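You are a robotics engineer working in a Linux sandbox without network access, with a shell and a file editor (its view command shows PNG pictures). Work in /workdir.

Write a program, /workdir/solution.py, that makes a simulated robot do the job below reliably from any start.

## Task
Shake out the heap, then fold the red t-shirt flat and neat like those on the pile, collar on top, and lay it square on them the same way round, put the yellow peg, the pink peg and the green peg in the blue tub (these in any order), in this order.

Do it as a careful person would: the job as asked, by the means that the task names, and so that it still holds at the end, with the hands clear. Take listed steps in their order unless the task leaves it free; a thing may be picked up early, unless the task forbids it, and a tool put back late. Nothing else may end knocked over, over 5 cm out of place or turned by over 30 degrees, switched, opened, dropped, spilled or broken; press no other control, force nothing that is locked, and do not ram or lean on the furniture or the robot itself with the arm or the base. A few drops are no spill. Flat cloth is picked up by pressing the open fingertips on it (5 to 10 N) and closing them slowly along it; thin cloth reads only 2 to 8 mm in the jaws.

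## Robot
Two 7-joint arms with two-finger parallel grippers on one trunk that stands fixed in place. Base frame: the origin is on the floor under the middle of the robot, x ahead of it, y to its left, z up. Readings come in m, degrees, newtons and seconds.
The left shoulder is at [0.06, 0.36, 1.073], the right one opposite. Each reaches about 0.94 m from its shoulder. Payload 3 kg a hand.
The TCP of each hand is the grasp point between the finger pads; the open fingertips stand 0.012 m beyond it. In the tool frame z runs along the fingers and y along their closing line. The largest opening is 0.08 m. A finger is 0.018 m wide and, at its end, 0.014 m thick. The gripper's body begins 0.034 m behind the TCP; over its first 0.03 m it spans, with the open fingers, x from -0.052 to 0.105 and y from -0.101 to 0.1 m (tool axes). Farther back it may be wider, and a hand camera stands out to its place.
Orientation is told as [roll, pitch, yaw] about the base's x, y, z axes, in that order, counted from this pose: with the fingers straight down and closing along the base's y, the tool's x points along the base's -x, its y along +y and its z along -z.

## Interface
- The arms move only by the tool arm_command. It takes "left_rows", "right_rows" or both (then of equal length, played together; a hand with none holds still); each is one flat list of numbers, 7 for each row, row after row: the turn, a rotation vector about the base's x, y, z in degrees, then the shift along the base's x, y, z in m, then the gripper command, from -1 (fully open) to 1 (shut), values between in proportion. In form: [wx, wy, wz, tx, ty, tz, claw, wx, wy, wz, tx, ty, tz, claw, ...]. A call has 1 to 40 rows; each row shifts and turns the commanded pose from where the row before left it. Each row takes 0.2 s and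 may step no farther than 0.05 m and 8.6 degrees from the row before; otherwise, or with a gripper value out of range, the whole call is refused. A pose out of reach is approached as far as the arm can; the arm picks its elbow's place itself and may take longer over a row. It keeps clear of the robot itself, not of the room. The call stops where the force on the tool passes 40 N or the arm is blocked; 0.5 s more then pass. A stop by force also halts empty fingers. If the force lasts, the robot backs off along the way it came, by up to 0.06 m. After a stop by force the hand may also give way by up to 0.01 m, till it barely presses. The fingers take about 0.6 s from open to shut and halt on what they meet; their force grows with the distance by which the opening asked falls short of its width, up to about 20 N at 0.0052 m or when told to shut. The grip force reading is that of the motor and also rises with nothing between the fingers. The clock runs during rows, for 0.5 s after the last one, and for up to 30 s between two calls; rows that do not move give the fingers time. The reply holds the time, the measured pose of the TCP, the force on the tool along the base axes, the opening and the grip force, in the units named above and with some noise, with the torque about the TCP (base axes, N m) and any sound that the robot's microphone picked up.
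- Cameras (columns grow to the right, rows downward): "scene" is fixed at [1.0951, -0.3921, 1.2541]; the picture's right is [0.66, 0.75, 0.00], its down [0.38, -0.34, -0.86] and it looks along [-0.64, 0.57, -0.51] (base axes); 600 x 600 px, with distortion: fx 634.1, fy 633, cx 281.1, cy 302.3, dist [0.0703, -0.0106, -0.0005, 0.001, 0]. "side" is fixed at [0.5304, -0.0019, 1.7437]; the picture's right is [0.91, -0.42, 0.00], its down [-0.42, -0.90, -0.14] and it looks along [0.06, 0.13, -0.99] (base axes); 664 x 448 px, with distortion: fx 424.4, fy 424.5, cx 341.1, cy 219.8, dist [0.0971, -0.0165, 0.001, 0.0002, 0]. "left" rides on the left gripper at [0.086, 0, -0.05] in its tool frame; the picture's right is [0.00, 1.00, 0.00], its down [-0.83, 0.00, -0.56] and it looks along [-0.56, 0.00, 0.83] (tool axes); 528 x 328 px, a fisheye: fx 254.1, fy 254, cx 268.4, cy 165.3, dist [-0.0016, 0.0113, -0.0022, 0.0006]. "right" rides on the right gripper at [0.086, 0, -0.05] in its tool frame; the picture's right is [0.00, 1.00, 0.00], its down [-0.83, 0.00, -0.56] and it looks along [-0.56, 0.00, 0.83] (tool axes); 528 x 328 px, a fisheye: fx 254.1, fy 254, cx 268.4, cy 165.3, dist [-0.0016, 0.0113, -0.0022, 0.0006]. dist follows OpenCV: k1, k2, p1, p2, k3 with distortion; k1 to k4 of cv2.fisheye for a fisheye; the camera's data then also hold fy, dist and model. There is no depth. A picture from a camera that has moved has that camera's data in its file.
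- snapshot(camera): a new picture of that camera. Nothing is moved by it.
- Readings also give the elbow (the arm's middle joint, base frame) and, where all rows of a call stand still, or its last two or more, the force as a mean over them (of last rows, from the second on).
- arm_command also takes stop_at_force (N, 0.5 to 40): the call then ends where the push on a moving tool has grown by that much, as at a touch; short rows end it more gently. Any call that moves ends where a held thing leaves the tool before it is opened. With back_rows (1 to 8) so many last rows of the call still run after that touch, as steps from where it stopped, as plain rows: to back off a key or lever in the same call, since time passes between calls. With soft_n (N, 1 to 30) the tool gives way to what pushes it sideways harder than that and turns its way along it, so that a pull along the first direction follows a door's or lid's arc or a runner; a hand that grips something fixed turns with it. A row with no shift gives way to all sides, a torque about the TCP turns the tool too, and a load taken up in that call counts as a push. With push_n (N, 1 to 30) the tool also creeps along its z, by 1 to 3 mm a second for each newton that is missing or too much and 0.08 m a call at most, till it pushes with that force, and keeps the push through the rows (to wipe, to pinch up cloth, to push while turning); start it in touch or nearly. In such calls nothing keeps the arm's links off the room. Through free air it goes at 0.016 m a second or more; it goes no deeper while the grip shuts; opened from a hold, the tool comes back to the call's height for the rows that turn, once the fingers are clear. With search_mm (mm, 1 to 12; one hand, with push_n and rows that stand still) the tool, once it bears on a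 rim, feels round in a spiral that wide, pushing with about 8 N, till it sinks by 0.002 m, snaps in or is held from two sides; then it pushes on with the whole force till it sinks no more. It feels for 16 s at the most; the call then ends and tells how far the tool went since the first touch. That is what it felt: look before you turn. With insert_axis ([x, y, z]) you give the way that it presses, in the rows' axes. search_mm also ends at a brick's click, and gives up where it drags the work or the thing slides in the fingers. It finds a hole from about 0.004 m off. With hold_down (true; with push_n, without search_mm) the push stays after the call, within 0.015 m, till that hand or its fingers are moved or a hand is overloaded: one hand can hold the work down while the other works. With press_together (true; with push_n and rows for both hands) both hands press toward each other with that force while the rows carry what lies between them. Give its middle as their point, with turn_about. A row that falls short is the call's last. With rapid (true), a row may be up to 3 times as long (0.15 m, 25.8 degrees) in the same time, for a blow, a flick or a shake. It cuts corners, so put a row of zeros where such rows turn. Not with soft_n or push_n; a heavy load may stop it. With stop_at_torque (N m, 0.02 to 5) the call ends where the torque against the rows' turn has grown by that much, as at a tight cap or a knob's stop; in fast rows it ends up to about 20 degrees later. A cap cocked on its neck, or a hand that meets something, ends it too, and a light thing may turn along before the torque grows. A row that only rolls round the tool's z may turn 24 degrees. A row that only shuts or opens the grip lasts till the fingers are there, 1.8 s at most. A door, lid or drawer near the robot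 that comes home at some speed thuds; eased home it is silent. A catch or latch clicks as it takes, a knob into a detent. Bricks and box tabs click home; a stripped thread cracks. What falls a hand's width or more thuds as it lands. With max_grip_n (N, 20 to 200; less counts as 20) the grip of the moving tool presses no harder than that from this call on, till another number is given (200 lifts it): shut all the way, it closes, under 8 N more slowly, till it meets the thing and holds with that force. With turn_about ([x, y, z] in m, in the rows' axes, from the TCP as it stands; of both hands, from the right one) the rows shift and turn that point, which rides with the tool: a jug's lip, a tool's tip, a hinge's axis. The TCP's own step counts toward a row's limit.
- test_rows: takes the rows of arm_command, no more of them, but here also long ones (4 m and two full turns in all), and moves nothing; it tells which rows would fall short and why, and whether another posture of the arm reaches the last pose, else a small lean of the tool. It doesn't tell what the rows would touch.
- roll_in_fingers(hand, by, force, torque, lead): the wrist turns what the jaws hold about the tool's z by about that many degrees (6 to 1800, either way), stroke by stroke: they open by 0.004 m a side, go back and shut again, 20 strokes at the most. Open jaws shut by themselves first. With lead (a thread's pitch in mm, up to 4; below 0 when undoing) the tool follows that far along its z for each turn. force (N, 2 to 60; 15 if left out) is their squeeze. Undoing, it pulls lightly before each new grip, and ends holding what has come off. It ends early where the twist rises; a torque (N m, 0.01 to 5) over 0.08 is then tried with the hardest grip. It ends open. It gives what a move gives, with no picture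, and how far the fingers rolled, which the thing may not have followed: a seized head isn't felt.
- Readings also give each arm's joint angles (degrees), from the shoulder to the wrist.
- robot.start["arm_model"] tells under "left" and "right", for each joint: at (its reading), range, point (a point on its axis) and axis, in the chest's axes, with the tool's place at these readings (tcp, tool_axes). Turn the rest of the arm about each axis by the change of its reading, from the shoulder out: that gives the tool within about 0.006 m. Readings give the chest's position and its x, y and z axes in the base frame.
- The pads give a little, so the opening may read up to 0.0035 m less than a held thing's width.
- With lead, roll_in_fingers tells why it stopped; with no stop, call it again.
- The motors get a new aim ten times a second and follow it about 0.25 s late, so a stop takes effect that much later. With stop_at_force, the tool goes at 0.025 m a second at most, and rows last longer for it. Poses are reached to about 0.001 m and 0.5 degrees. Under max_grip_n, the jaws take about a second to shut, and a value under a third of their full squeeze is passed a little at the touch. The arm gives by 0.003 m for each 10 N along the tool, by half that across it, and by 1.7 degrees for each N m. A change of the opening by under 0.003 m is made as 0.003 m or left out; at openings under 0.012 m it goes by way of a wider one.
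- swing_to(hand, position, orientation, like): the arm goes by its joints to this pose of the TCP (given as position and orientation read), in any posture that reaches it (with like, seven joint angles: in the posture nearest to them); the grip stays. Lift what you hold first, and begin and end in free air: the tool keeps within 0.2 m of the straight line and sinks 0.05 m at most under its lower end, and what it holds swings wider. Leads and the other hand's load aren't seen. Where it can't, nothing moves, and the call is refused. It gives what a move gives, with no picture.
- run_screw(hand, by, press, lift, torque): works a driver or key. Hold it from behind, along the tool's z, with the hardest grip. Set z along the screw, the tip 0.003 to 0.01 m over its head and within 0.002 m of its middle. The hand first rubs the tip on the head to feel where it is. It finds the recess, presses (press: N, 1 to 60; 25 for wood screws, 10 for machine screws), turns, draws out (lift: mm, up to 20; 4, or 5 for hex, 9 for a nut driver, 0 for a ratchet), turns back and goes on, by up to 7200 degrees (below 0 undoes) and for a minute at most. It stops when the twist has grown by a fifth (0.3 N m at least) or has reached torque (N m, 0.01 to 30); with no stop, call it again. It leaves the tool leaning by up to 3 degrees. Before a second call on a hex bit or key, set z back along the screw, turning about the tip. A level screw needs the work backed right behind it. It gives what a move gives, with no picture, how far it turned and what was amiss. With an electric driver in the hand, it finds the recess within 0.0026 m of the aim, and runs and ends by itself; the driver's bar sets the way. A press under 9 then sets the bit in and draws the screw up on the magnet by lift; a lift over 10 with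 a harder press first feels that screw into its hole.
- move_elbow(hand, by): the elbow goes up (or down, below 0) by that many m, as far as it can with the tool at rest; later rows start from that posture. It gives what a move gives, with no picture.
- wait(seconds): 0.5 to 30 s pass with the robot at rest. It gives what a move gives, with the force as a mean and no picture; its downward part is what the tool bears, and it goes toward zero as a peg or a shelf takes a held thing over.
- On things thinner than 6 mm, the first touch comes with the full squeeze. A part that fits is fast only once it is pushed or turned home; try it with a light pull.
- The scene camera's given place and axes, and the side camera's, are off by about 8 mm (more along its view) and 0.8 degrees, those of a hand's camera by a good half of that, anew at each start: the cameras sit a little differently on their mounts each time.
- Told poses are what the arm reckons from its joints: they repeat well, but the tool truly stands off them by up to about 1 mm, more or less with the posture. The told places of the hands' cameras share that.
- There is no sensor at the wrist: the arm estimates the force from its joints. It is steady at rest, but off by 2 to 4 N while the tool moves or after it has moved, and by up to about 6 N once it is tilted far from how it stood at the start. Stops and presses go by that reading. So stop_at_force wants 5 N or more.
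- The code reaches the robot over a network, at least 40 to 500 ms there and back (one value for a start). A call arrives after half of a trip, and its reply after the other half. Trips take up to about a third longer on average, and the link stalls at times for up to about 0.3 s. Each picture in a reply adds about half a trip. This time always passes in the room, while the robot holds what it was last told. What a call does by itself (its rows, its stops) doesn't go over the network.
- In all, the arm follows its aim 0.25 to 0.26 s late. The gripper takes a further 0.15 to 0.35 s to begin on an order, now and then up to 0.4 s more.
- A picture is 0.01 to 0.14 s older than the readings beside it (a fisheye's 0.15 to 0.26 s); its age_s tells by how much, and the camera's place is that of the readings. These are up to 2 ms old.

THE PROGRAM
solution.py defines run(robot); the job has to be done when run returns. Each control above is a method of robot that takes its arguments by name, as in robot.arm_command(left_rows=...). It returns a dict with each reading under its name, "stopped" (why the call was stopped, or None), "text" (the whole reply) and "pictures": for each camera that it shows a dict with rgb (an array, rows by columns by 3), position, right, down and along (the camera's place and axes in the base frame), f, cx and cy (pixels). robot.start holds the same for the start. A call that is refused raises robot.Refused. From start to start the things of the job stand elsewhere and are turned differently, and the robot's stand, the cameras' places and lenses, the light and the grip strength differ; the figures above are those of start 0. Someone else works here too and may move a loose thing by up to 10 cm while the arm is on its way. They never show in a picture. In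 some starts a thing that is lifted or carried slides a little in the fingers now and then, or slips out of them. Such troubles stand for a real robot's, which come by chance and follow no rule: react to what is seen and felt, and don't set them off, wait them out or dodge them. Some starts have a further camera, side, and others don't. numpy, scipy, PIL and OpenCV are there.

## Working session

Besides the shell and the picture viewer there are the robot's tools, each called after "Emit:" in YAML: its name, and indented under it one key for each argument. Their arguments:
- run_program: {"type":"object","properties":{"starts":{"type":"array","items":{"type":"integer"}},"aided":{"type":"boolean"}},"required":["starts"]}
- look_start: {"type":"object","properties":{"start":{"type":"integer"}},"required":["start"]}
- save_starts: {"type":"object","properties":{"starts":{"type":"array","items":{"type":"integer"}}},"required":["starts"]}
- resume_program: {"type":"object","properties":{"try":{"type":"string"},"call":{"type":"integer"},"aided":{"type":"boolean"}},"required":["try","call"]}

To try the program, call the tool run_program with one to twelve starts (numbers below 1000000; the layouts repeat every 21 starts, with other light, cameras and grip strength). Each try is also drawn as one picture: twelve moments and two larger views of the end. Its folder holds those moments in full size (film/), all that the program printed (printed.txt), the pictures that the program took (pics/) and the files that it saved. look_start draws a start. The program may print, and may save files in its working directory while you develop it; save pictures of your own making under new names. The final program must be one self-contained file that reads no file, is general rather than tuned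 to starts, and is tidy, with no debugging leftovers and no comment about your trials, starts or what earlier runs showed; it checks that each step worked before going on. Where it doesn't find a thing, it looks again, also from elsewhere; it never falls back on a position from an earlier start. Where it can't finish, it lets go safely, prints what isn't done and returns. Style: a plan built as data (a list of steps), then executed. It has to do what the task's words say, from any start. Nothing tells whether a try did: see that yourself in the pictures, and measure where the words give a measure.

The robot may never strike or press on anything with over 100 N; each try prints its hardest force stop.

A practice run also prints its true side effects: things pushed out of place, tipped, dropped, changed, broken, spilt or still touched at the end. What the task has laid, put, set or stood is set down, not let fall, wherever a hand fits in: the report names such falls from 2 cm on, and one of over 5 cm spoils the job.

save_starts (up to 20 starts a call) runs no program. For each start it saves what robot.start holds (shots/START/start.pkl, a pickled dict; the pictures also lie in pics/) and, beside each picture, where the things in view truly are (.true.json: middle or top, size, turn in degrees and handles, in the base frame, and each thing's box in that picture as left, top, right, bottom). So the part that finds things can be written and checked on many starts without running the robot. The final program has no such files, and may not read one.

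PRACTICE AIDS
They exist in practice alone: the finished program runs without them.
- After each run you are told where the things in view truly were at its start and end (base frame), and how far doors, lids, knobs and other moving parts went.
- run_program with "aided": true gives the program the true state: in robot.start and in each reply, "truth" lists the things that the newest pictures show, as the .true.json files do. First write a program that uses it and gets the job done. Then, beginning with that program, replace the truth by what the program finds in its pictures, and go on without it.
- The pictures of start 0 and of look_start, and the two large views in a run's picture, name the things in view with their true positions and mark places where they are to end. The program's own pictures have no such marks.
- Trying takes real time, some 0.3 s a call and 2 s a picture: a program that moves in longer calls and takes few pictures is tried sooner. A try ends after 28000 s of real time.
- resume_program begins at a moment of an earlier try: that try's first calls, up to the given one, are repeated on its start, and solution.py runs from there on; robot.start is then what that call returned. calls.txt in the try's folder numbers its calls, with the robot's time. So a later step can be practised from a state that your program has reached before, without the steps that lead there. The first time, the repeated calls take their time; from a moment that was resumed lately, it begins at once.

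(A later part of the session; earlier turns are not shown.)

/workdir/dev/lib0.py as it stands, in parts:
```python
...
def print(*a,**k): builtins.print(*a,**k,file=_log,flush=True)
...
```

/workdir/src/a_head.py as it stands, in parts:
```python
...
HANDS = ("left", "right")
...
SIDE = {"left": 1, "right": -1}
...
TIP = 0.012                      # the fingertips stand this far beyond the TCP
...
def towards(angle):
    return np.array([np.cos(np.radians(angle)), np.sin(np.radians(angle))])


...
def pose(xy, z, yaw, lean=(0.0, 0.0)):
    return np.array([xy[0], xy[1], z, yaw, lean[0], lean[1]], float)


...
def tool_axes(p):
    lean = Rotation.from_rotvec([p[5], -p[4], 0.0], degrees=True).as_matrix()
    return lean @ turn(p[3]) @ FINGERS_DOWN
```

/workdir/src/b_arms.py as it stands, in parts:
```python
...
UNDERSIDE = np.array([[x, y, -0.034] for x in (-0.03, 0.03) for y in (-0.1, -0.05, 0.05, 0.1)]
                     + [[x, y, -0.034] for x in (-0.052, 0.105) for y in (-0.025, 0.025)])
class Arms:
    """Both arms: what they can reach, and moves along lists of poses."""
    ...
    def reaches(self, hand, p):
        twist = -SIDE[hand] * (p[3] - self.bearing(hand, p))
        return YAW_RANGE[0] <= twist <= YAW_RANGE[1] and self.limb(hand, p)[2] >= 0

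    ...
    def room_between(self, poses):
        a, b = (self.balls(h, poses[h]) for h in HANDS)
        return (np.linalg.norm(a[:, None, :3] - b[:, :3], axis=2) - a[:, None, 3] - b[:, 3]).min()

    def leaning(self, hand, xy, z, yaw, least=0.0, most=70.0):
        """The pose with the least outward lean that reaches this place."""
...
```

```bash
cd /workdir && cat dev/devlog.py dev/job6.py dev/two.py dev/e6.py dev/e11.py dev/pile.py dev/e12.py mk.sh
```

```text
import time, json, pickle, traceback
_log=open('log.txt','w'); _t0=time.time(); _n=[0]
np.set_printoptions(precision=3,suppress=True,linewidth=200)
def note(*a): print(*a,file=_log,flush=True)
class Spy:
    def __init__(s,r): s.r=r; s.start=r.start; s.Refused=r.Refused; s.n=0; s.truth={t['name']:t for t in r.start.get('truth',[])}; s.t=r.start['time_s']
    def __getattr__(s,name):
        def f(**k):
            r=getattr(s.r,name)(**k); s.n+=1
            s.truth.update({t['name']:t for t in r.get('truth',[])})
            if 'left_position' in r:
                s.t=r['time_s']
                o={a:b for a,b in k.items() if 'rows' not in a}
                note(f"  #{s.n} t={r['time_s']} w={time.time()-_t0:.0f} {o or ''}",*[f"{h[0].upper()}{np.array(r[h+'_position'])}{np.array(r[h+'_orientation']).round().astype(int)}F{np.array(r[h+'_force'])} {r[h+'_finger_gap']*1000:.1f}mm {r[h+'_grip_force']}N" for h in HANDS if h+'_rows' in k or name!='arm_command'],(r['stopped'] or '')[:90], r['text'].split('time_s')[0][:200].strip() if not r['stopped'] else '')
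            return r
        return f
    def own(s):
        t=s.truth.get('small red t-shirt')
        return None if t is None else np.array(t['own_corners']+[t['neck']])
def dump(tag,views,z,marks=(),polys=(),mask=None):
    _n[0]+=1; name=f'v{_n[0]:02d}_{tag}'
    pickle.dump(dict(views=[v.picture for v in views],clear=[np.packbits(v.clear) for v in views],z=z),open(name+'.pkl','wb'))
    acc=np.zeros((*MAP_XY.shape[:2],3)); W=np.zeros(MAP_XY.shape[:2])+1e-9
    for v in views:
        rgb,c=v.from_above(z,v.picture['rgb'],v.clear); w=c/(np.linalg.norm(MAP_XY-v.position[:2],axis=2)**2+0.05)**6
        acc+=rgb*w[...,None]; W+=w
    im=np.ascontiguousarray((acc/W[...,None]).astype(np.uint8)[...,::-1])
    if mask is not None and mask.any(): cv2.polylines(im,[cell_of(outline(mask)).astype(np.int32)],True,(255,255,255),1)
    for p in polys: cv2.polylines(im,[cell_of(np.array(p)).round().astype(np.int32)],True,(0,0,0),1)
    for p in marks: cv2.circle(im,tuple(int(x) for x in cell_of(np.array(p))),4,(255,255,0),1)
    cv2.imwrite(name+'.jpg',im[30:400,170:700][::-1,::-1])

class Job:
    def __init__(self, robot):
        self.robot, self.arms = robot, Arms(robot)
        self.table = 0.74
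        self.edge = 0.52
        self.mid = None
        self.inward = {}

    def view(self, hand):
        picture = self.robot.snapshot(camera=hand)["pictures"][hand]
        return View(picture, self.arms.frame, self.arms.balls(OTHER[hand], self.arms.pose(OTHER[hand])))

    def lookout(self, hand):
        return self.arms.leaning(hand, (0.68, self.mid + 0.2 * SIDE[hand]), self.table + 0.43, -90 * SIDE[hand])

    def look(self, hands=HANDS, tag='look'):
        self.arms.move({h: self.lookout(h) for h in hands}, gaps={h: FULL_GAP for h in hands}, rest=1, speed=0.24)
        self.views = [self.view(h) for h in hands]
        mask = shirt_map(self.views, self.table + 0.006)
        own = self.robot.own(); note(tag,'area', area(mask), 'own', own.round(3).tolist(), self.robot.truth['small red t-shirt']['lies_open'])
        dump(tag, self.views, self.table + 0.006, marks=own[:, :2], mask=mask)
        return mask

    def floor_at(self, xy):
        xy = np.asarray(xy)[..., :2]; y = xy[..., 1] - self.mid; x = xy[..., 0]
        t = self.robot.truth['blue tub']; local = (xy - t['centre'][:2]) @ turn(t['yaw'])[:2, :2]
        tub = (abs(local) < np.array([0.075, 0.085])).all(axis=-1)
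        return self.table + np.where((y < -0.26) & (x > 0.6), 0.095, np.where(tub, 0.055, np.where((y > 0.2) & (x > 0.73), 0.045, 0.0)))

    def pinch_poses(self, hand, xy, inward, slack=90):
        found = []
        for off in np.arange(-slack, slack + 1, 15):
            for flip in (0, 180):
                yaw = wrap(inward + off + flip, self.arms.bearing(hand, xy) - SIDE[hand] * 45)
                for lean in (0, 10, -10, 18, -18, -28):
                    p = pose(xy, self.table + TIP, yaw, towards(yaw) * lean)
                    under = p[:3] + UNDERSIDE @ tool_axes(p).T
                    if self.arms.reaches(hand, p) and (under[:, 2] > self.floor_at(under) + 0.004).all():
                        found.append((abs(off) / 45 + abs(lean) / 20 + abs(yaw + 60 * SIDE[hand]) / 120, p))
                        break
        return sorted(found, key=lambda f: f[0])

    def pinch(self, poses, gap=0.06, above=0.1):
        arms = self.arms
        arms.move({h: [at_height(p, self.table + above), at_height(p, self.table + 0.035), at_height(p, self.table + 0.024)] for h, p in poses.items()},
                  gaps={h: gap for h in poses}, speed=(0.24, 0.2, 0.06))
        arms.jaws({h: 0.0 for h in poses}, wait_rows=5, push_n=7)

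    def held(self, hand):
        return self.arms.opening(hand) > 0.0005

    def tip(self, mask, score, depth=0.02):
        edge = outline(mask)
        tip = edge[np.argmax(score(edge))]
        near = MAP_XY[mask & (np.linalg.norm(MAP_XY - tip, axis=2) < 0.05)]
        inward = unit(near.mean(axis=0) - tip)
        return tip + inward * depth, heading(inward)

    def take(self, hand, xy, inward, above=0.1):
        options = self.pinch_poses(hand, xy, inward)
        o = OTHER[hand]
        options = [f for f in options if self.arms.room_between({hand: f[1], o: self.arms.pose(o)}) > 0.02]
        if not options: raise Trouble('no pose')
        p = options[0][1]; note('take', hand, p, inward)
        self.pinch({hand: p}, above=above)
        self.inward[hand] = wrap(inward - p[3])

    def aside(self, hand):
        return pose((0.55, self.mid + 0.36 * SIDE[hand]), 1.12, -60 * SIDE[hand])

    def trail(self, hand):
        """hang from one hand, shake, lay it out toward that hand's side"""
        arms, g = self.arms, SIDE[hand]
        p = arms.pose(hand); o = OTHER[hand]
        yaw = arms.yaw_within_range(hand, (0.66, self.mid), wrap(-90 * g - self.inward[hand], -60 * g))
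        top = arms.leaning(hand, (0.66, self.mid - 0.1 * g), self.table + 0.62, yaw, least=25)
        arms.move({hand: [shifted(p, dz=0.12), top], o: [shifted(arms.pose(o), dz=0.1 if arms.pose(o)[2] < 1.1 else 0), self.aside(o)]}, gaps={o: FULL_GAP})
        if not self.held(hand): raise Trouble('empty')
        arms.shake([hand]); note('hang', self.robot.own().round(3).tolist())
        arms.move({hand: [arms.leaning(hand, (0.66, self.mid - 0.13 * g), self.table + 0.52, yaw, least=20),
                          arms.leaning(hand, (0.64, self.mid + 0.20 * g), self.table + 0.18, yaw),
                          arms.leaning(hand, (0.63, self.mid + 0.27 * g), self.table + 0.16, yaw)]}, speed=0.2)
        mask = self.look([o], 'trail')
        xy, inward = self.tip(mask, lambda e: -g * e[:, 1])
        self.take(o, xy, inward)

    def pair(self, x, z, w, least=0):
        arms = self.arms; out = {}
        for h in HANDS:
            xy = (x, self.mid + SIDE[h] * w / 2)
            yaw = arms.yaw_within_range(h, xy, wrap(-90 * SIDE[h] - self.inward[h], -60 * SIDE[h]))
            out[h] = arms.leaning(h, xy, z, yaw, least=least)
        return out

    def pairs(self, *poses, **k):
        return self.arms.move({h: [p[h] for p in poses] for h in HANDS}, **k)

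    def stretch(self, w, wmax, z):
        arms = self.arms
        up = {h: shifted(arms.pose(h), dz=0.08) for h in HANDS}
        self.pairs(up, self.pair(0.62, z, w - 0.03, 15), self.pair(0.62, z, w, 15), speed=(0.2, 0.22, 0.05))
        if not all(map(self.held, HANDS)): raise Trouble('empty')
        arms.move({h: shifted(arms.pose(h), dy=SIDE[h] * (wmax - w) / 2) for h in HANDS}, speed=0.025, stop_at_force=5)
        w = arms.pose('left')[1] - arms.pose('right')[1] - 0.03
        self.pairs(self.pair(0.62, z, w, 15), speed=0.1)
        arms.shake(HANDS); note('stretched', w, self.robot.own().round(3).tolist())
        return w


def natural(j, x, h, ys, yaws, least=0):
    return {k: j.arms.leaning(k, (x, ys[k]), j.table + h, yaws[k], least=least if h < 0.3 else 12) for k in HANDS}

def taut(j, extra=0.08):
    arms = j.arms
    arms.move({h: shifted(arms.pose(h), dy=SIDE[h] * extra / 2) for h in HANDS}, speed=0.025, stop_at_force=5)
    return arms.pose('left')[1] - arms.pose('right')[1] - 0.012

def lay_under(j, crease, way, length, ys, yaws, drop):
    """way: +1 the last motion is away from the robot"""
    pts = [(0.18, drop + 0.04), (0.16, drop), (0.0, length + 0.015), (-0.03, length + 0.01), (0.01, length - 0.005), (0.5 * length - 0.01, 0.5 * length + 0.02), (length - 0.03, 0.045), (length - 0.01, 0.03)]
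    j.pairs(*[natural(j, crease + way * d, h, ys, yaws) for d, h in pts], speed=[0.2] + [0.12] * 7)
    j.arms.jaws({h: 0.04 for h in HANDS})
    j.arms.move({h: shifted(j.arms.pose(h), dz=0.1) for h in HANDS}, speed=0.15)


class Job:
    def __init__(self, robot):
        self.robot, self.arms = robot, Arms(robot)
        self.table = 0.74
        self.edge = 0.52
        self.mid = robot.truth['small red t-shirt']['centre'][1]
        self.inward = {}

    def view(self, hand):
        picture = self.robot.snapshot(camera=hand)["pictures"][hand]
        return View(picture, self.arms.frame, self.arms.balls(OTHER[hand], self.arms.pose(OTHER[hand])))

    def lookout(self, hand):
        return self.arms.leaning(hand, (0.68, self.mid + 0.2 * SIDE[hand]), self.table + 0.43, -90 * SIDE[hand])

    def look(self, hands=HANDS, tag='look'):
        self.arms.move({h: self.lookout(h) for h in hands}, gaps={h: FULL_GAP for h in hands}, rest=1, speed=0.24)
        self.views = [self.view(h) for h in hands]
        mask = shirt_map(self.views, self.table + 0.006)
        own = self.robot.own(); note(tag,'area', area(mask), 'own', own.round(3).tolist(), self.robot.truth['small red t-shirt']['lies_open'])
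        dump(tag, self.views, self.table + 0.006, marks=own[:, :2], mask=mask)
        return mask

    def floor_at(self, xy):
        y = np.asarray(xy)[..., 1] - self.mid
        x = np.asarray(xy)[..., 0]
        return self.table + np.where((y < -0.235) & (x > 0.6), 0.095, np.where(y > 0.21, 0.055, 0.0))

    def pinch_poses(self, hand, xy, inward, slack=90):
        found = []
        for off in np.arange(-slack, slack + 1, 15):
            for flip in (0, 180):
                yaw = wrap(inward + off + flip, self.arms.bearing(hand, xy) - SIDE[hand] * 45)
                for lean in (0, 10, -10, 18, -18, -28):
                    p = pose(xy, self.table + TIP, yaw, towards(yaw) * lean)
                    under = p[:3] + UNDERSIDE @ tool_axes(p).T
                    if self.arms.reaches(hand, p) and (under[:, 2] > self.floor_at(under) + 0.004).all():
                        found.append((abs(off) / 45 + abs(lean) / 20 + abs(yaw + 60 * SIDE[hand]) / 120, p))
                        break
        return sorted(found, key=lambda f: f[0])

    def pinch(self, poses, gap=0.06, above=0.1):
        arms = self.arms
        arms.move({h: [at_height(p, self.table + above), at_height(p, self.table + 0.035), at_height(p, self.table + 0.024)] for h, p in poses.items()},
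                  gaps={h: gap for h in poses}, speed=(0.24, 0.2, 0.06))
        arms.jaws({h: 0.0 for h in poses}, wait_rows=5, push_n=7)

    def held(self, hand):
        return self.arms.opening(hand) > 0.0005

    def tip(self, mask, score, depth=0.02):
        edge = outline(mask)
        tip = edge[np.argmax(score(edge))]
        near = MAP_XY[mask & (np.linalg.norm(MAP_XY - tip, axis=2) < 0.05)]
        inward = unit(near.mean(axis=0) - tip)
        return tip + inward * depth, heading(inward)

    def take(self, hand, xy, inward, above=0.1):
        options = self.pinch_poses(hand, xy, inward)
        o = OTHER[hand]
        options = [f for f in options if self.arms.room_between({hand: f[1], o: self.arms.pose(o)}) > 0.02]
        if not options: raise Trouble('no pose')
        p = options[0][1]; note('take', hand, p, inward)
        self.pinch({hand: p}, above=above)
        self.inward[hand] = wrap(inward - p[3])

    def aside(self, hand):
        return pose((0.55, self.mid + 0.36 * SIDE[hand]), 1.12, -60 * SIDE[hand])

    def trail(self, hand):
        """hang from one hand, shake, lay it out toward that hand's side"""
        arms, g = self.arms, SIDE[hand]
        p = arms.pose(hand); o = OTHER[hand]
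        yaw = arms.yaw_within_range(hand, (0.66, self.mid), wrap(-90 * g - self.inward[hand], -60 * g))
        top = arms.leaning(hand, (0.66, self.mid - 0.1 * g), self.table + 0.62, yaw, least=25)
        arms.move({hand: [shifted(p, dz=0.12), top], o: [shifted(arms.pose(o), dz=0.1 if arms.pose(o)[2] < 1.1 else 0), self.aside(o)]}, gaps={o: FULL_GAP})
        if not self.held(hand): raise Trouble('empty')
        arms.shake([hand]); note('hang', self.robot.own().round(3).tolist())
        arms.move({hand: [arms.leaning(hand, (0.66, self.mid - 0.13 * g), self.table + 0.52, yaw, least=20),
                          arms.leaning(hand, (0.64, self.mid + 0.20 * g), self.table + 0.18, yaw),
                          arms.leaning(hand, (0.63, self.mid + 0.27 * g), self.table + 0.16, yaw)]}, speed=0.2)
        mask = self.look([o], 'trail')
        xy, inward = self.tip(mask, lambda e: -g * e[:, 1])
        self.take(o, xy, inward)

    def pair(self, x, z, w, least=0):
        arms = self.arms; out = {}
        for h in HANDS:
            xy = (x, self.mid + SIDE[h] * w / 2)
            yaw = arms.yaw_within_range(h, xy, wrap(-90 * SIDE[h] - self.inward[h], -60 * SIDE[h]))
            out[h] = arms.leaning(h, xy, z, yaw, least=least)
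        return out

    def pairs(self, *poses, **k):
        return self.arms.move({h: [p[h] for p in poses] for h in HANDS}, **k)

    def stretch(self, w, wmax, z):
        arms = self.arms
        up = {h: shifted(arms.pose(h), dz=0.08) for h in HANDS}
        self.pairs(up, self.pair(0.62, z, w - 0.03, 15), self.pair(0.62, z, w, 15), speed=(0.2, 0.22, 0.05))
        if not all(map(self.held, HANDS)): raise Trouble('empty')
        arms.move({h: shifted(arms.pose(h), dy=SIDE[h] * (wmax - w) / 2) for h in HANDS}, speed=0.025, stop_at_force=5)
        w = arms.pose('left')[1] - arms.pose('right')[1] - 0.03
        self.pairs(self.pair(0.62, z, w, 15), speed=0.1)
        arms.shake(HANDS); note('stretched', w, self.robot.own().round(3).tolist())
        return w

def run(robot):
    robot = Spy(robot); j = Job(robot); arms = j.arms
    try:
        mask = j.look(tag='heap'); c = MAP_XY[mask].mean(axis=0)
        xy, inward = j.tip(mask, lambda e: np.linalg.norm(e - c, axis=1) - 2 * np.maximum(e[:, 0] - 0.8, 0))
        hand = min(HANDS, key=lambda h: np.linalg.norm(xy - arms.shoulder(h)[:2]))
        arms.move({OTHER[hand]: j.aside(OTHER[hand])})
        j.take(hand, xy, inward, above=0.16)
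        j.trail(hand)
        arms.jaws({hand: 0.06})
        j.trail(OTHER[hand])
        w = j.stretch(0.40, 0.60, 1.2)
        j.pairs(j.pair(0.50, 1.06, w), j.pair(0.56, 0.98, w), j.pair(0.76, 0.86, w - 0.02), j.pair(0.79, 0.85, w - 0.06), speed=0.16)
        arms.jaws({'right': 0.06})
        arms.move({'right': shifted(arms.pose('right'), dy=-0.03, dz=0.1)})
        mask = j.look(['right'], 'diag')
        xy, inward = j.tip(mask, lambda e: -e[:, 0])
        xy[0] = max(xy[0], 0.54)
        j.take('right', xy, inward)
        w = j.stretch(0.24, 0.5, 1.27)
        j.pairs(j.pair(0.82, 1.22, w), j.pair(0.82, 1.10, w), j.pair(0.60, 0.85, w), j.pair(0.53, 0.78, w), speed=0.16)
        arms.jaws({h: 0.05 for h in HANDS})
        arms.move({h: shifted(arms.pose(h), dx=-0.02, dz=0.1) for h in HANDS})
        j.look(tag='flat')
    except Trouble as e:
        note('TROUBLE', e); print(e)

def run(robot):
    robot = Spy(robot); j = Job(robot); arms = j.arms; T = 0.74
    try:
        j.mid = -0.01
        arms.jaws({'left': 0.06})
        arms.move({'left': shifted(arms.pose('left'), dy=0.03, dz=0.1)})
        mask = j.look(['left'], 'diag'); L = Lie(mask)
        s = max((1, -1), key=lambda s: L.shows('cuff', s))
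        xy = L.place(0.056, 0.138 * s)
        yaw = wrap(L.down + 15 * s, -90, 180); note(L.pose, s, xy, yaw)
        p = pose(xy, T + TIP, yaw)
        j.pinch({'left': p}, gap=0.04)
        hem = arms.pose('right')
        yaws = {'left': wrap(yaw + (-90 - L.down), -90), 'right': 90}; note(yaws)
        w = 0.30; ys = {h: j.mid + SIDE[h] * w / 2 for h in HANDS}
        j.pairs({h: shifted(arms.pose(h), dz=0.08) for h in HANDS}, natural(j, 0.64, 0.52, ys, yaws))
        w = taut(j, 0.12); ys = {h: j.mid + SIDE[h] * w / 2 for h in HANDS}
        j.pairs(natural(j, 0.64, 0.52, ys, yaws)); arms.shake(HANDS, strokes=2, depth=0.09); note('hang', w, robot.own().tolist())
        j.pairs(*[natural(j, x, h, ys, yaws) for x, h in ((0.91, 0.45), (0.91, 0.38), (0.78, 0.25), (0.62, 0.08), (0.57, 0.03))], speed=0.16)
        arms.jaws({h: 0.04 for h in HANDS})
        arms.move({h: shifted(arms.pose(h), dz=0.1) for h in HANDS}, speed=0.15)
        mask = j.look(tag='sideways'); L = Lie(mask); note(L.pose)
        s = max((1, -1), key=lambda s: L.place(0.2, s)[0])
        ends = sorted([L.place(0.036, 0.095 * s), L.place(0.405, 0.095 * s)], key=lambda p: -p[1])
        axis = heading(ends[0] - ends[1])
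        j.pinch({'left': arms.leaning('left', ends[0], T + TIP, axis - 180), 'right': arms.leaning('right', ends[1], T + TIP, axis)}, gap=0.045)
        yaws = {'left': -90, 'right': 90}; w = 0.35; ys = {h: j.mid + SIDE[h] * w / 2 for h in HANDS}
        j.pairs(natural(j, 0.74, 0.14, ys, yaws), natural(j, 0.66, 0.46, ys, yaws))
        w = taut(j, 0.08); ys = {h: j.mid + SIDE[h] * w / 2 for h in HANDS}
        j.pairs(natural(j, 0.66, 0.46, ys, yaws)); arms.shake(HANDS, strokes=2, depth=0.07); note('hang', w, robot.own().tolist())
        lay_under(j, 0.59, 1, 0.18, ys, yaws, 0.34)
        mask = j.look(tag='strip')
    except Trouble as e:
        note('TROUBLE', e); print(e)

def find_pile(j, views):
    m = largest(opened(common_part(views, 0.778, lambda v: v.colour('green')), 0.02))
    (c, s, a) = cv2.minAreaRect(outline(m).astype(np.float32) * 1000)
    if s[0] < s[1]: s, a = s[::-1], a + 90
    note('pile', np.array(c) / 1000, np.array(s) / 1000, wrap(a, 0, 180))
    return np.array(c) / 1000, wrap(a, 0, 180)

def pile_look(j, c, tag):
    arms = j.arms
    arms.move({'left': arms.leaning('left', (c[0] - 0.06, c[1]), 1.1, 0)}, gaps={'left': FULL_GAP}, rest=1)
    v = [j.view('left')]; m = shirt_map(v, 0.795)
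    note(tag, ' area ', area(m), 'own', j.robot.own().round(3).tolist())
    dump(tag, v, 0.795, mask=m, marks=j.robot.own()[:, :2])

def run(robot):
    robot = Spy(robot); j = Job(robot); arms = j.arms; T = 0.74
    try:
        j.mid = -0.01
        mask = j.look(tag='strip'); c, a = find_pile(j, j.views)
        arms.move({'right': j.aside('right')})
        j.pinch({'left': pose((0.69, -0.012), T + TIP, 0)}, gap=0.05)
        p = arms.pose('left'); u = towards(a); top = 0.782
        arms.move({'left': [shifted(p, dz=0.3), arms.leaning('left', (0.75, 0.2), 1.08, -60)]}, speed=0.15)
        v = robot.snapshot(camera='scene')['pictures']['scene']; cv2.imwrite('v90_hang.jpg', v['rgb'][..., ::-1])
        arms.move({'left': [arms.leaning('left', c + u * d, top + h, a - 90, most=85) for d, h in ((0.10, 0.27), (0.10, 0.21), (0.0, 0.12), (-0.08, 0.045), (-0.10, 0.03))]}, speed=0.12)
        arms.jaws({'left': 0.04})
        arms.move({'left': shifted(arms.pose('left'), dz=0.08, dx=-0.02)}, speed=0.12)
        pile_look(j, c, 'placed')
    except Trouble as e:
        note('TROUBLE', e); print(e)
#!/bin/bash
cd /workdir; cat src/a_head.py src/b_arms.py src/c_view.py src/d_pattern.py dev/devlog.py "$@" > /workdir/solution.py; python3 -m py_compile solution.py
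```

```bash
cd /workdir && cat dev/lib.py dev/fake2.py dev/show.sh dev/mont.py dev/kin.py; ls runs; ls runs/016_start19 runs/017_start19 runs/017_start19/film; cat shots/19/pics/*scene*.true.json
```

```text
import pickle,glob,re,os,time
for _f in sorted(glob.glob('/workdir/src/[a-e]_*.py')): exec(compile(open(_f).read(),_f,'exec'))
np.set_printoptions(precision=3,suppress=True,linewidth=200)
def load(f,frame=0):
    d=pickle.load(open(f,'rb')); vs=[]
    for p,c in zip(d['views'],d['clear']):
        v=View(p,d.get('frame',frame)); v.clear=np.unpackbits(c)[:v.clear.size].reshape(v.clear.shape)>0; vs.append(v)
    return vs,d['z']
def own_of(f):
    k=int(os.path.basename(f)[1:3])-1; line=[l for l in open(os.path.dirname(f)+'/log.txt') if ' area ' in l][k]
    return np.array(eval(line[line.index('[['):line.rindex(']]')+2]))
def top(views,z):
    acc=np.zeros((*MAP_XY.shape[:2],3)); W=np.zeros(MAP_XY.shape[:2])+1e-9
    for v in views:
        rgb,c=v.from_above(z,v.picture['rgb'],v.clear); w=c/(np.linalg.norm(MAP_XY-v.position[:2],axis=2)**2+0.05)**6
        acc+=rgb*w[...,None]; W+=w
    return np.ascontiguousarray((acc/W[...,None]).astype(np.uint8)[...,::-1])
def sheet(ims,cols,out='/workdir/dev/m.jpg'):
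    while len(ims)%cols: ims.append(np.zeros_like(ims[0]))
    cv2.imwrite(out,np.vstack([np.hstack(ims[i:i+cols]) for i in range(0,len(ims),cols)]))
"""dry run from a dumped look: fake2.py runs/011_start7 v02_flat"""
import pickle,sys,json,runpy,os,re,numpy as np
sys.argv,args=[sys.argv[0]],sys.argv[1:]
src=open('/workdir/dev/fake.py').read(); exec(src[:src.index("os.makedirs")])
d=os.path.abspath(args[0]); n=int(re.search(r'start(\d+)',d).group(1))
f=Fake(n%21 if n>39 else n); views=pickle.load(open(f'{d}/{args[1]}.pkl','rb'))['views']
f.start['pictures']=dict(f.start['pictures'],left=views[0],right=views[-1])
k=int(args[1][1:3])-1; line=[l for l in open(d+'/log.txt') if ' area ' in l][k]; own=eval(line[line.index('[['):line.rindex(']]')+2])
f.start['truth'][0].update(own_corners=own[:4],neck=own[4])
ys=[(v['position'][1]) for v in views]; mid=np.mean(ys)
for h,g in(('left',1),('right',-1)): f.s[h+'_position']=f.start[h+'_position']=np.array([0.68,mid+0.2*g,1.17]); f.s[h+'_orientation']=f.start[h+'_orientation']=np.array([0,0,-90.*g])
os.makedirs('/tmp/fake',exist_ok=True); os.chdir('/tmp/fake')
runpy.run_path('/workdir/solution.py')['run'](f)
#!/bin/bash
# show.sh RUN cols width [film frames...]
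cd /workdir; rm -f dev/m.jpg; r=$1; c=$2; w=$3; shift 3; f=$(ls runs/$r*/v*.jpg 2>/dev/null)
for k in "$@"; do f="$f $(ls runs/$r*/film/$k*)"; done
python3 dev/mont.py $c $w $f; date
import sys,cv2,numpy as np
def mont(files,out,cols=3,w=600,h=None):
    ims=[]
    for f in files:
        im=cv2.imread(f) if isinstance(f,str) else f
        hh=h or int(w*0.7)
        k=min(w/im.shape[1],hh/im.shape[0]); im=cv2.resize(im,None,fx=k,fy=k,interpolation=cv2.INTER_AREA if k<1 else cv2.INTER_CUBIC)
        c=np.zeros((hh,w,3),np.uint8); c[:im.shape[0],:im.shape[1]]=im[:hh,:w]
        if isinstance(f,str): cv2.putText(c,f.replace('runs/','').replace('pics/','').replace('.png',''),(3,14),0,0.5,(0,255,255),1)
        ims.append(c)
    while len(ims)%cols: ims.append(np.zeros_like(ims[0]))
    cv2.imwrite(out,np.vstack([np.hstack(ims[i:i+cols]) for i in range(0,len(ims),cols)]))
if __name__=='__main__':
    mont(sys.argv[3:],'/workdir/dev/m.jpg',int(sys.argv[1]),int(sys.argv[2]))
import numpy as np
from scipy.spatial.transform import Rotation as Rot
def rodr(a,t):
    K=np.array([[0,-a[2],a[1]],[a[2],0,-a[0]],[-a[1],a[0],0]]); return np.eye(3)+np.sin(t)*K+(1-np.cos(t))*K@K
class Chain:
    def __init__(s,start,h):
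        m=start['arm_model'][h]; o=np.array(start['chest position'])
        s.at=np.radians(m['at']); s.lim=np.radians(m['range']); s.pt=np.array(m['point'])+o
        s.ax=np.array(m['axis']); s.ax/=np.linalg.norm(s.ax,axis=1)[:,None]
        s.tcp=np.array(m['tcp'])+o; s.R=Rot.from_matrix(np.array(m['tool_axes']).T).as_matrix()
    def fk(s,q):
        R=np.eye(3); t=np.zeros(3); P=[];A=[]
        for i in range(7):
            p=R@s.pt[i]+t; a=R@s.ax[i]; P.append(p);A.append(a)
            Q=rodr(a,q[i]-s.at[i]); R=Q@R; t=Q@(t-p)+p
        return R@s.tcp+t,R@s.R,np.array(P),np.array(A)
    def ik(s,q,p,R,n=60):
        q=q.copy(); mid=s.lim.mean(1); half=(s.lim[:,1]-s.lim[:,0])/2
        for i in range(n):
            x,Q,P,A=s.fk(q); e=np.r_[p-x,0.3*Rot.from_matrix(R@Q.T).as_rotvec()]
            J=np.vstack([np.cross(A,x-P).T,0.3*A.T]); Ji=J.T@np.linalg.inv(J@J.T+1e-4*np.eye(6))
            g=-0.1*((q-mid)/half)**5; g[2]-=0.1*q[2]
            d=Ji@e+(np.eye(7)-Ji@J)@g*(i<n-10); d*=min(1,0.2/np.abs(d).max()); q=np.clip(q+d,s.lim[:,0],s.lim[:,1])
        return q,np.linalg.norm(e)
003_start39
004_start0
005_start0
005_start2
005_start6
005_start7
006_start0
006_start6
006_start7
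007_start0
007_start12
007_start13
007_start17
007_start19
007_start2
007_start7
007_start8
008_start0
008_start19
008_start2
008_start3
008_start7
008_start8
009_start0
009_start1
009_start15
009_start19
009_start2
009_start20
009_start3
009_start7
010_start19
011_start7
012_start7
013_start7
014_start7
015_start7
016_start19
017_start19
runs/016_start19:
calls.txt
film
film.png
log.txt
pics
printed.txt
solution.py
v01_diag.jpg
v01_diag.pkl
v02_sideways.jpg
v02_sideways.pkl
v03_strip.jpg
v03_strip.pkl

runs/017_start19:
calls.txt
film
film.png
log.txt
pics
printed.txt
solution.py
v01_strip.jpg
v01_strip.pkl
v02_placed.jpg
v02_placed.pkl
v90_hang.jpg

runs/017_start19/film:
00_69s.png
01_76s.png
02_91s.png
03_98s.png
04_108s.png
05_125s.png
06_132s.png
07_150s.png
08_158s.png
09_169s.png
10_179s.png
11_183s.png
{"time_s": 0.0, "things": [{"name": "small red t-shirt", "centre": [0.767, -0.01, 0.772], "corners": [[0.838, -0.109, 0.744], [0.868, -0.061, 0.744], [0.719, 0.108, 0.748], [0.669, 0.035, 0.742]], "top_z": 0.851, "own_corners": [[0.846, -0.005, 0.741], [0.774, -0.014, 0.741], [0.718, 0.089, 0.741], [0.822, -0.086, 0.741]], "lies_open": 0.2, "neck": [0.683, 0.013, 0.745], "box": [282, 253, 394, 360]}, {"name": "yellow peg", "centre": [0.58, 0.504, 0.749], "size": [0.084, 0.023, 0.018], "yaw": -101.0, "tilt": 0, "foot_top_z": [0.74, 0.758], "box": [132, 516, 225, 584]}, {"name": "peg tub", "top": [0.645, 0.342, 0.744], "size": [0.114, 0.134], "yaw": -96.0}, {"name": "pink peg", "centre": [0.63, 0.505, 0.749], "size": [0.084, 0.023, 0.018], "yaw": -95.0, "tilt": 0, "foot_top_z": [0.74, 0.758], "box": [92, 495, 180, 562]}, {"name": "green peg", "centre": [0.687, 0.482, 0.749], "size": [0.084, 0.023, 0.018], "yaw": -74.0, "tilt": 0, "foot_top_z": [0.74, 0.758], "box":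 [81, 461, 145, 527]}, {"name": "blue tub", "centre": [0.645, 0.342, 0.765], "size": [0.12, 0.14, 0.05], "yaw": -96.0, "tilt": 0, "foot_top_z": [0.74, 0.79], "box": [163, 374, 333, 497]}]}
```

View /workdir/start0/pics/000_scene.png

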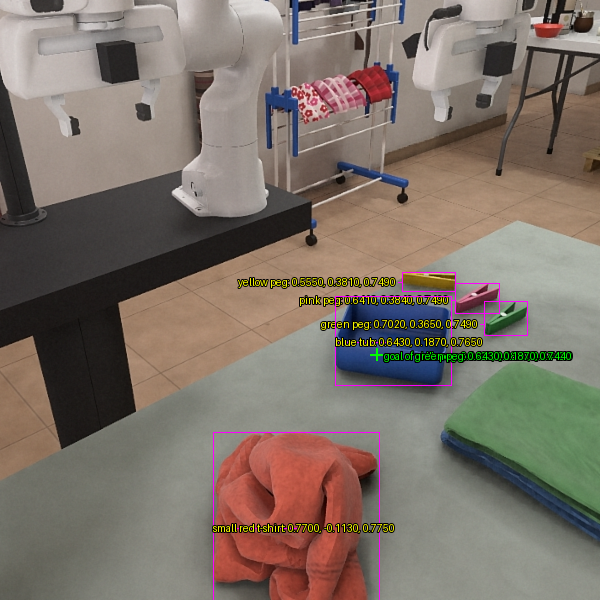

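```bash
cd /workdir && python3 dev/mont.py 2 760 runs/016_start19/v03_strip.jpg start0/pics/000_side.png runs/017_start19/v02_placed.jpg runs/017_start19/v90_hang.jpg
```

```text
(no output)
```

View /workdir/dev/m.jpg

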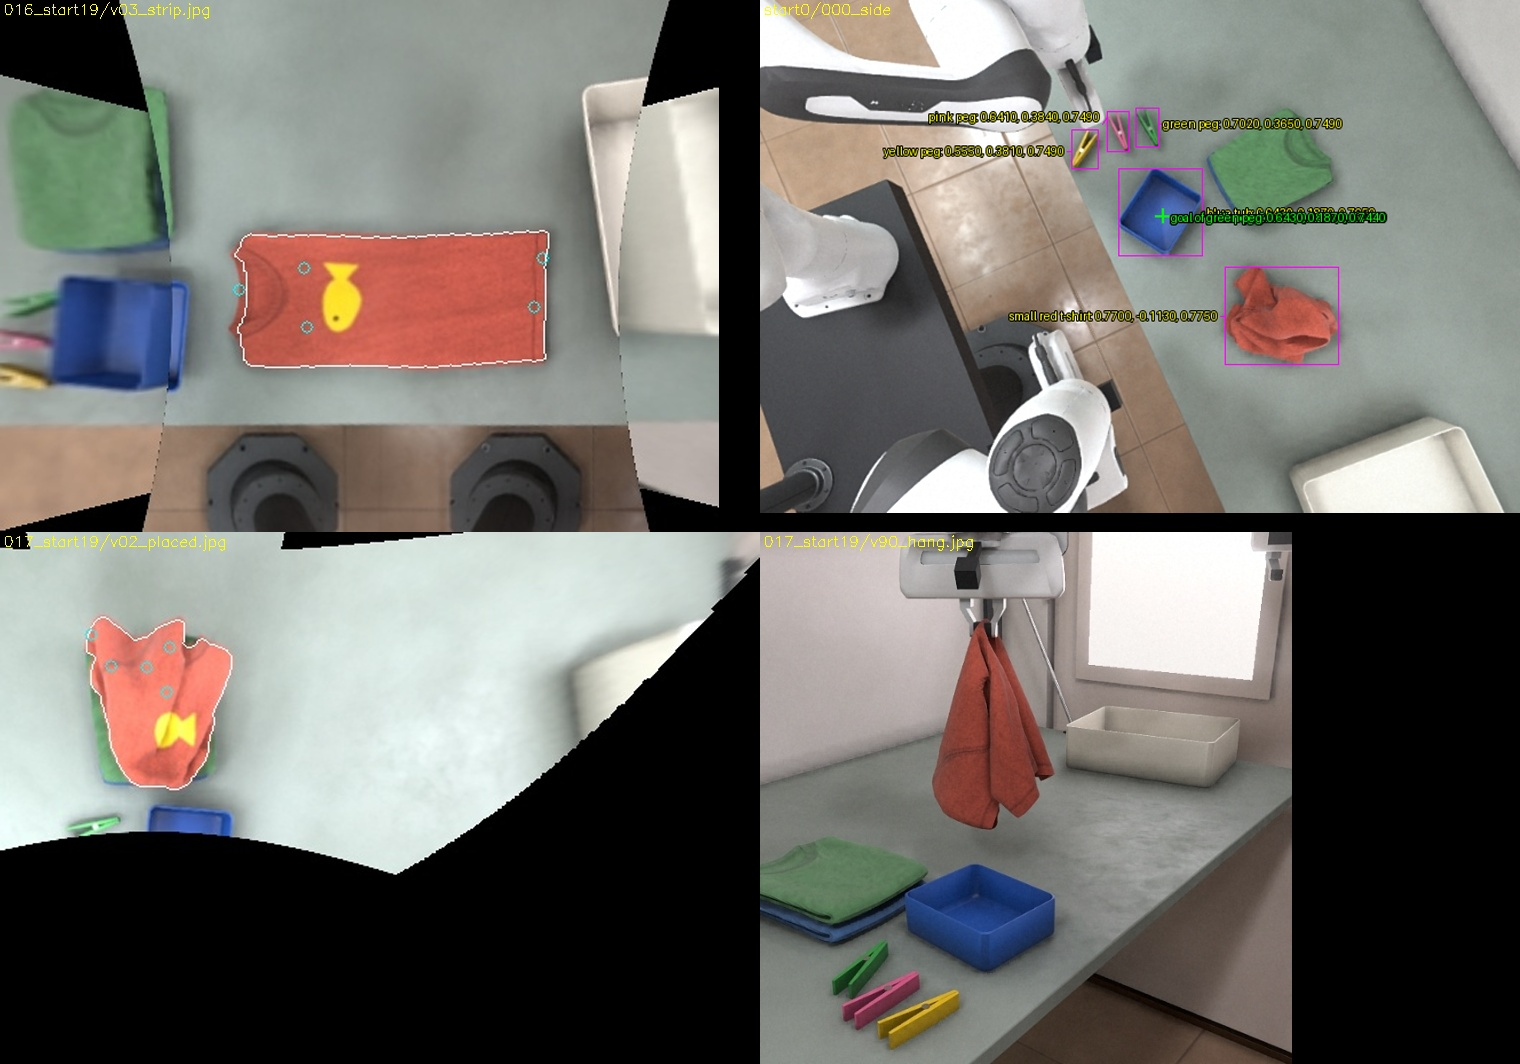

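```bash
cd /workdir && cat > /tmp/t1.py <<'E'
exec(open('/workdir/dev/lib.py').read())
class R: start={'left_finger_gap':.08,'right_finger_gap':.08}
A=Arms(R)
T=.74
# in-line spine pinch: far crease by right, near by left (collar on the left)
for cx in (0.62,0.68):
  for skew in (0,20,40):
    for cy in (-0.11,0.0,0.06):
        u=towards(-skew); best=[]
        for w in (0.15,):
          far=np.array([cx,cy])+u*w/2; near=np.array([cx,cy])-u*w/2
          for yf in (180-skew,-skew):
            for yn in (-skew,-180-skew,180-skew):
              for lf in (0,10,20,30):
                for ln in (0,10,20,30):
                    pf=pose(far,T+TIP,yf,-u*lf); pn=pose(near,T+TIP,yn,u*ln)
                    if not(A.reaches('right',pf) and A.reaches('left',pn)): continue
                    if min((p[:3]+UNDERSIDE@tool_axes(p).T)[:,2].min() for p in (pf,pn))<T+0.012: continue
                    best.append((round(A.room_between({'right':pf,'left':pn}),3),yf,yn,lf,ln))
        print(cx,skew,cy,sorted(best,reverse=True)[:4])
# two-hand lay feasibility
print('lay')
for a in (-30,-15,0,15,30):
  print('a',a)
  for cy in (-0.1,0,0.05,0.1,0.15,0.2):
    row=[]
    for cx in (0.70,0.74,0.78,0.82):
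        u=towards(a); n=towards(a+90); c=np.array([cx,cy]); worst=0; room=1
        for d,z in ((0.11,1.03),(0.11,0.99),(0,0.9),(-0.1,0.81)):
            ps={h:A.leaning(h,c+u*d+n*SIDE[h]*0.075,z,a-90*SIDE[h],most=90) for h in HANDS}
            worst=max(worst,*(np.hypot(*p[4:]) for p in ps.values())); room=min(room,A.room_between(ps))
        row.append(f'{worst:3.0f}/{room:.3f}')
    print('  ',cy,row)
E
python3 /tmp/t1.py
```

```text
0.62 0 -0.11 [(np.float64(0.032), 180, -180, 10, 30), (np.float64(0.02), 180, -180, 0, 30), (np.float64(-0.002), 180, -180, 10, 20), (np.float64(-0.011), 180, -180, 0, 20)]
0.62 0 0.0 [(np.float64(0.032), 180, -180, 10, 30), (np.float64(0.024), 180, -180, 0, 30), (np.float64(0.011), 180, -180, 10, 20), (np.float64(0.003), 180, -180, 0, 20)]
0.62 0 0.06 [(np.float64(0.005), 180, -180, 0, 20), (np.float64(-0.01), 180, -180, 0, 30), (np.float64(-0.018), 180, 0, 0, 10), (np.float64(-0.018), 180, -180, 0, 10)]
0.62 20 -0.11 [(np.float64(0.032), 160, -200, 10, 30), (np.float64(0.032), -20, -20, 30, 10), (np.float64(0.024), 160, -200, 0, 30), (np.float64(0.02), -20, -20, 30, 0)]
0.62 20 0.0 [(np.float64(0.034), 160, -20, 10, 10), (np.float64(0.029), 160, -200, 10, 30), (np.float64(0.017), 160, -20, 0, 10), (np.float64(0.014), 160, -200, 10, 20)]
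0.62 20 0.06 [(np.float64(0.046), 160, -20, 10, 10), (np.float64(0.032), 160, -200, 10, 30), (np.float64(0.023), 160, -20, 0, 10), (np.float64(0.016), 160, -20, 10, 0)]
0.62 40 -0.11 [(np.float64(0.05), 140, -40, 10, 10), (np.float64(0.032), 140, -40, 0, 10), (np.float64(0.032), 140, -220, 10, 30), (np.float64(0.032), -40, -40, 30, 10)]
0.62 40 0.0 [(np.float64(0.052), 140, -40, 10, 10), (np.float64(0.041), 140, -40, 0, 10), (np.float64(0.032), 140, -40, 10, 0), (np.float64(0.032), -40, -40, 30, 10)]
0.62 40 0.06 [(np.float64(0.052), 140, -40, 10, 10), (np.float64(0.041), 140, -40, 0, 10), (np.float64(0.039), 140, -40, 10, 0), (np.float64(0.032), -40, -40, 30, 10)]
0.68 0 -0.11 [(np.float64(0.008), 180, -180, 10, 30), (np.float64(-0.002), 180, -180, 0, 30), (np.float64(-0.02), 0, -180, 0, 30), (np.float64(-0.022), 0, -180, 10, 30)]
0.68 0 0.0 [(np.float64(0.009), 180, -180, 0, 30), (np.float64(-0.01), 180, -180, 0, 20), (np.float64(-0.02), 0, -180, 0, 30), (np.float64(-0.034), 0, -180, 0, 20)]
0.68 0 0.06 []
0.68 20 -0.11 [(np.float64(0.032), 160, -200, 10, 30), (np.float64(0.024), 160, -200, 0, 30), (np.float64(0.014), 160, -200, 10, 20), (np.float64(0.014), -20, -20, 20, 10)]
0.68 20 0.0 [(np.float64(0.024), 160, -200, 0, 30), (np.float64(0.014), 160, -20, 0, 10), (np.float64(0.005), 160, -200, 0, 20), (np.float64(-0.012), 160, -200, 0, 10)]
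0.68 20 0.06 []
0.68 40 -0.11 [(np.float64(0.051), 140, -40, 10, 10), (np.float64(0.032), 140, -220, 10, 30), (np.float64(0.032), -40, -40, 30, 10), (np.float64(0.03), 140, -40, 0, 10)]
0.68 40 0.0 [(np.float64(0.052), 140, -40, 10, 10), (np.float64(0.041), 140, -40, 0, 10), (np.float64(0.032), 140, -40, 10, 0), (np.float64(0.014), -40, -40, 20, 10)]
0.68 40 0.06 [(np.float64(0.052), 140, -40, 10, 10), (np.float64(0.041), 140, -40, 0, 10), (np.float64(0.04), 140, -40, 10, 0), (np.float64(0.019), 140, -40, 0, 0)]
lay
a -30
   -0.1 [' 35/0.030', ' 60/0.030', ' 90/0.030', ' 90/0.030']
   0 [' 20/0.030', ' 32/0.030', ' 50/0.028', ' 90/0.029']
   0.05 [' 15/0.028', ' 25/0.030', ' 40/0.028', ' 90/0.029']
   0.1 [' 10/0.026', ' 20/0.025', ' 35/0.024', ' 58/0.023']
   0.15 ['  8/0.020', ' 18/0.019', ' 30/0.018', ' 45/0.027']
   0.2 [' 15/0.012', ' 22/0.012', ' 35/0.023', ' 60/0.046']
a -15
   -0.1 [' 28/0.030', ' 42/0.030', ' 90/0.030', ' 90/0.030']
   0 [' 15/0.030', ' 25/0.030', ' 40/0.030', ' 90/0.030']
   0.05 [' 10/0.030', ' 20/0.030', ' 32/0.030', ' 52/0.030']
   0.1 [' 10/0.030', ' 20/0.030', ' 32/0.030', ' 50/0.030']
   0.15 [' 18/0.030', ' 28/0.030', ' 40/0.030', ' 90/0.030']
   0.2 [' 25/0.030', ' 35/0.030', ' 58/0.030', ' 90/0.039']
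a 0
   -0.1 [' 20/0.030', ' 30/0.030', ' 45/0.030', ' 90/0.030']
   0 ['  8/0.030', ' 18/0.030', ' 30/0.030', ' 48/0.030']
   0.05 [' 12/0.030', ' 22/0.030', ' 38/0.030', ' 90/0.030']
   0.1 [' 20/0.030', ' 30/0.030', ' 45/0.030', ' 90/0.030']
   0.15 [' 25/0.030', ' 40/0.030', ' 90/0.030', ' 90/0.030']
   0.2 [' 35/0.030', ' 55/0.030', ' 90/0.030', ' 90/0.037']
a 15
   -0.1 [' 10/0.030', ' 20/0.030', ' 32/0.030', ' 50/0.030']
   0 [' 15/0.030', ' 25/0.030', ' 40/0.030', ' 90/0.030']
   0.05 [' 20/0.030', ' 32/0.030', ' 50/0.030', ' 90/0.030']
   0.1 [' 28/0.030', ' 42/0.030', ' 90/0.030', ' 90/0.030']
   0.15 [' 38/0.030', ' 90/0.030', ' 90/0.030', ' 90/0.031']
   0.2 [' 52/0.030', ' 90/0.030', ' 90/0.030', ' 90/0.034']
a 30
   -0.1 [' 10/0.026', ' 20/0.025', ' 35/0.024', ' 58/0.023']
   0 [' 20/0.030', ' 32/0.030', ' 50/0.028', ' 90/0.029']
   0.05 [' 28/0.030', ' 40/0.030', ' 90/0.030', ' 90/0.030']
   0.1 [' 35/0.030', ' 60/0.030', ' 90/0.030', ' 90/0.030']
   0.15 [' 50/0.030', ' 90/0.030', ' 90/0.030', ' 90/0.030']
   0.2 [' 90/0.030', ' 90/0.030', ' 90/0.030', ' 90/0.032']
```

```bash
cd /workdir && cat > /tmp/t1.py <<'E'
exec(open('/workdir/dev/lib.py').read())
class R: start={'left_finger_gap':.08,'right_finger_gap':.08}
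A=Arms(R)
T=.74
for cx in (0.64,0.67,0.70):
  for skew in (15,22,30,38):
    row=[]
    for cy in (-0.13,-0.05,0.03,0.11):
        u=towards(-skew); best=[]; w=0.155
        far=np.array([cx,cy])+u*w/2; near=np.array([cx,cy])-u*w/2
        for lf in (-15,-10,-5,0,5,10,18):
            for ln in (0,10,18):
                pf=pose(far,T+TIP,180-skew,-u*lf); pn=pose(near,T+TIP,-skew,u*ln)
                if not(A.reaches('right',pf) and A.reaches('left',pn)): continue
                best.append((round(float(A.room_between({'right':pf,'left':pn})),3),lf,ln))
        row.append(max(best) if best else None)
    print(cx,skew,row)
E
python3 /tmp/t1.py; grep -n "#4[0-9]\|#5[0-9]\|#1[6-9]\|#2[0-9]" runs/016_start19/log.txt | cut -c1-260; cat runs/016_start19/calls.txt | tail -12 | cut -c1-200
```

```text
0.64 15 [(0.035, 18, 18), (0.051, 18, 18), (0.052, 10, 18), (0.036, -5, 18)]
0.64 22 [(0.056, 18, 18), (0.074, 18, 18), (0.066, 10, 18), (0.046, -5, 18)]
0.64 30 [(0.076, 18, 18), (0.076, 18, 18), (0.076, 18, 18), (0.061, 5, 18)]
0.64 38 [(0.076, 18, 18), (0.076, 18, 18), (0.076, 18, 18), (0.066, 10, 18)]
0.67 15 [(0.027, 18, 18), (0.036, 10, 18), (0.031, 0, 18), None]
0.67 22 [(0.05, 18, 18), (0.069, 18, 18), (0.056, 5, 18), None]
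0.67 30 [(0.075, 18, 18), (0.076, 18, 18), (0.066, 10, 18), (0.036, -15, 18)]
0.67 38 [(0.076, 18, 18), (0.076, 18, 18), (0.076, 18, 18), (0.047, -10, 18)]
0.7 15 [(0.012, 10, 18), (0.023, 5, 18), (0.013, -10, 18), None]
0.7 22 [(0.036, 10, 18), (0.04, 5, 18), (0.024, -10, 18), None]
0.7 30 [(0.072, 18, 18), (0.066, 10, 18), (0.046, -5, 18), None]
0.7 38 [(0.076, 18, 18), (0.076, 18, 18), (0.056, 0, 18), None]
20:  #17 t=118.5 w=385  L[0.792 0.169 0.764][   0    0 -100]F[-0.5 -0.7  1.1] 45.0mm 0.1N R[ 0.73  -0.195  0.764][ 0  0 80]F[0.7 1.1 1.9] 44.8mm 0.1N  
21:  #18 t=125.4 w=407 {'push_n': 7} L[0.793 0.169 0.755][   0    0 -100]F[ 0.3 -0.8  7.2] 6.6mm 5.0N R[ 0.731 -0.195  0.755][ 0  0 80]F[-0.8  1.6  7.4] 4.5mm 6.1N  
22:  #19 t=128.7 w=418  L[0.659 0.165 1.195][ 11  -4 -91]F[ 0.1 -1.7 -1.9] 3.2mm 35.2N R[ 0.66  -0.185  1.196][-11  -3  90]F[0.  0.8 0.8] 4.5mm 6.1N  
23:  #20 t=131.3 w=425 {'stop_at_force': 5} L[0.658 0.198 1.196][ 11  -4 -91]F[-0.3 -4.1  0.1] 3.2mm 35.0N R[ 0.659 -0.218  1.196][-11  -3  90]F[1.1 3.7 0. ] 4.5mm 6.1N stopped in row 8 (left hand): the force on the tool changed by as much as was asked; the c 
24:  #21 t=132.4 w=428  L[0.661 0.193 1.199][ 11  -3 -90]F[ 0.  -1.9 -0.2] 3.2mm 34.5N R[ 0.661 -0.213  1.2  ][-12  -3  90]F[-0.1  2.4  0. ] 4.5mm 6.2N  
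25:  #22 t=134.4 w=435 {'rapid': True} L[0.661 0.193 1.199][ 11  -3 -90]F[-0.3 -2.4 -1. ] 3.2mm 34.7N R[ 0.66  -0.212  1.2  ][-12  -3  90]F[0.2 1.5 1.7] 4.5mm 6.3N  
27:  #23 t=141.1 w=457  L[0.76  0.191 0.771][  0   0 -90]F[-1.6 -2.4 -0.7] 3.2mm 35.0N R[ 0.761 -0.213  0.774][ 0  1 90]F[-1.4  0.5  6.7] 4.5mm 6.5N  
28:  #24 t=143.1 w=464  L[0.76  0.192 0.771][  0   0 -90]F[-1.5 -1.2 -0.6] 40.2mm 0.1N R[ 0.761 -0.213  0.774][ 0  1 90]F[-0.8 -1.6  3. ] 40.3mm 0.0N  
29:  #25 t=144.8 w=466  L[0.76  0.192 0.871][  0   0 -90]F[-0.4 -0.8 -0.5] 40.2mm 0.1N R[ 0.759 -0.213  0.87 ][ 0  0 90]F[-0.1 -0.5  0.1] 40.3mm 0.1N  
30:  #26 t=147.4 w=467  L[0.68  0.189 1.17 ][  0   0 -90]F[-0.3 -0.5 -2. ] 80.0mm 0.1N R[ 0.68  -0.209  1.171][ 0  0 90]F[-1.3 -0.3 -0.3] 80.0mm 0.1N  
43 118.5 s arm_command
44 125.4 s arm_command
45 128.7 s arm_command
46 131.3 s arm_command
47 132.4 s arm_command
48 134.4 s arm_command
49 141.1 s arm_command
50 143.1 s arm_command
51 144.8 s arm_command
52 147.4 s arm_command
53 147.7 s snapshot
54 148.3 s snapshot
```

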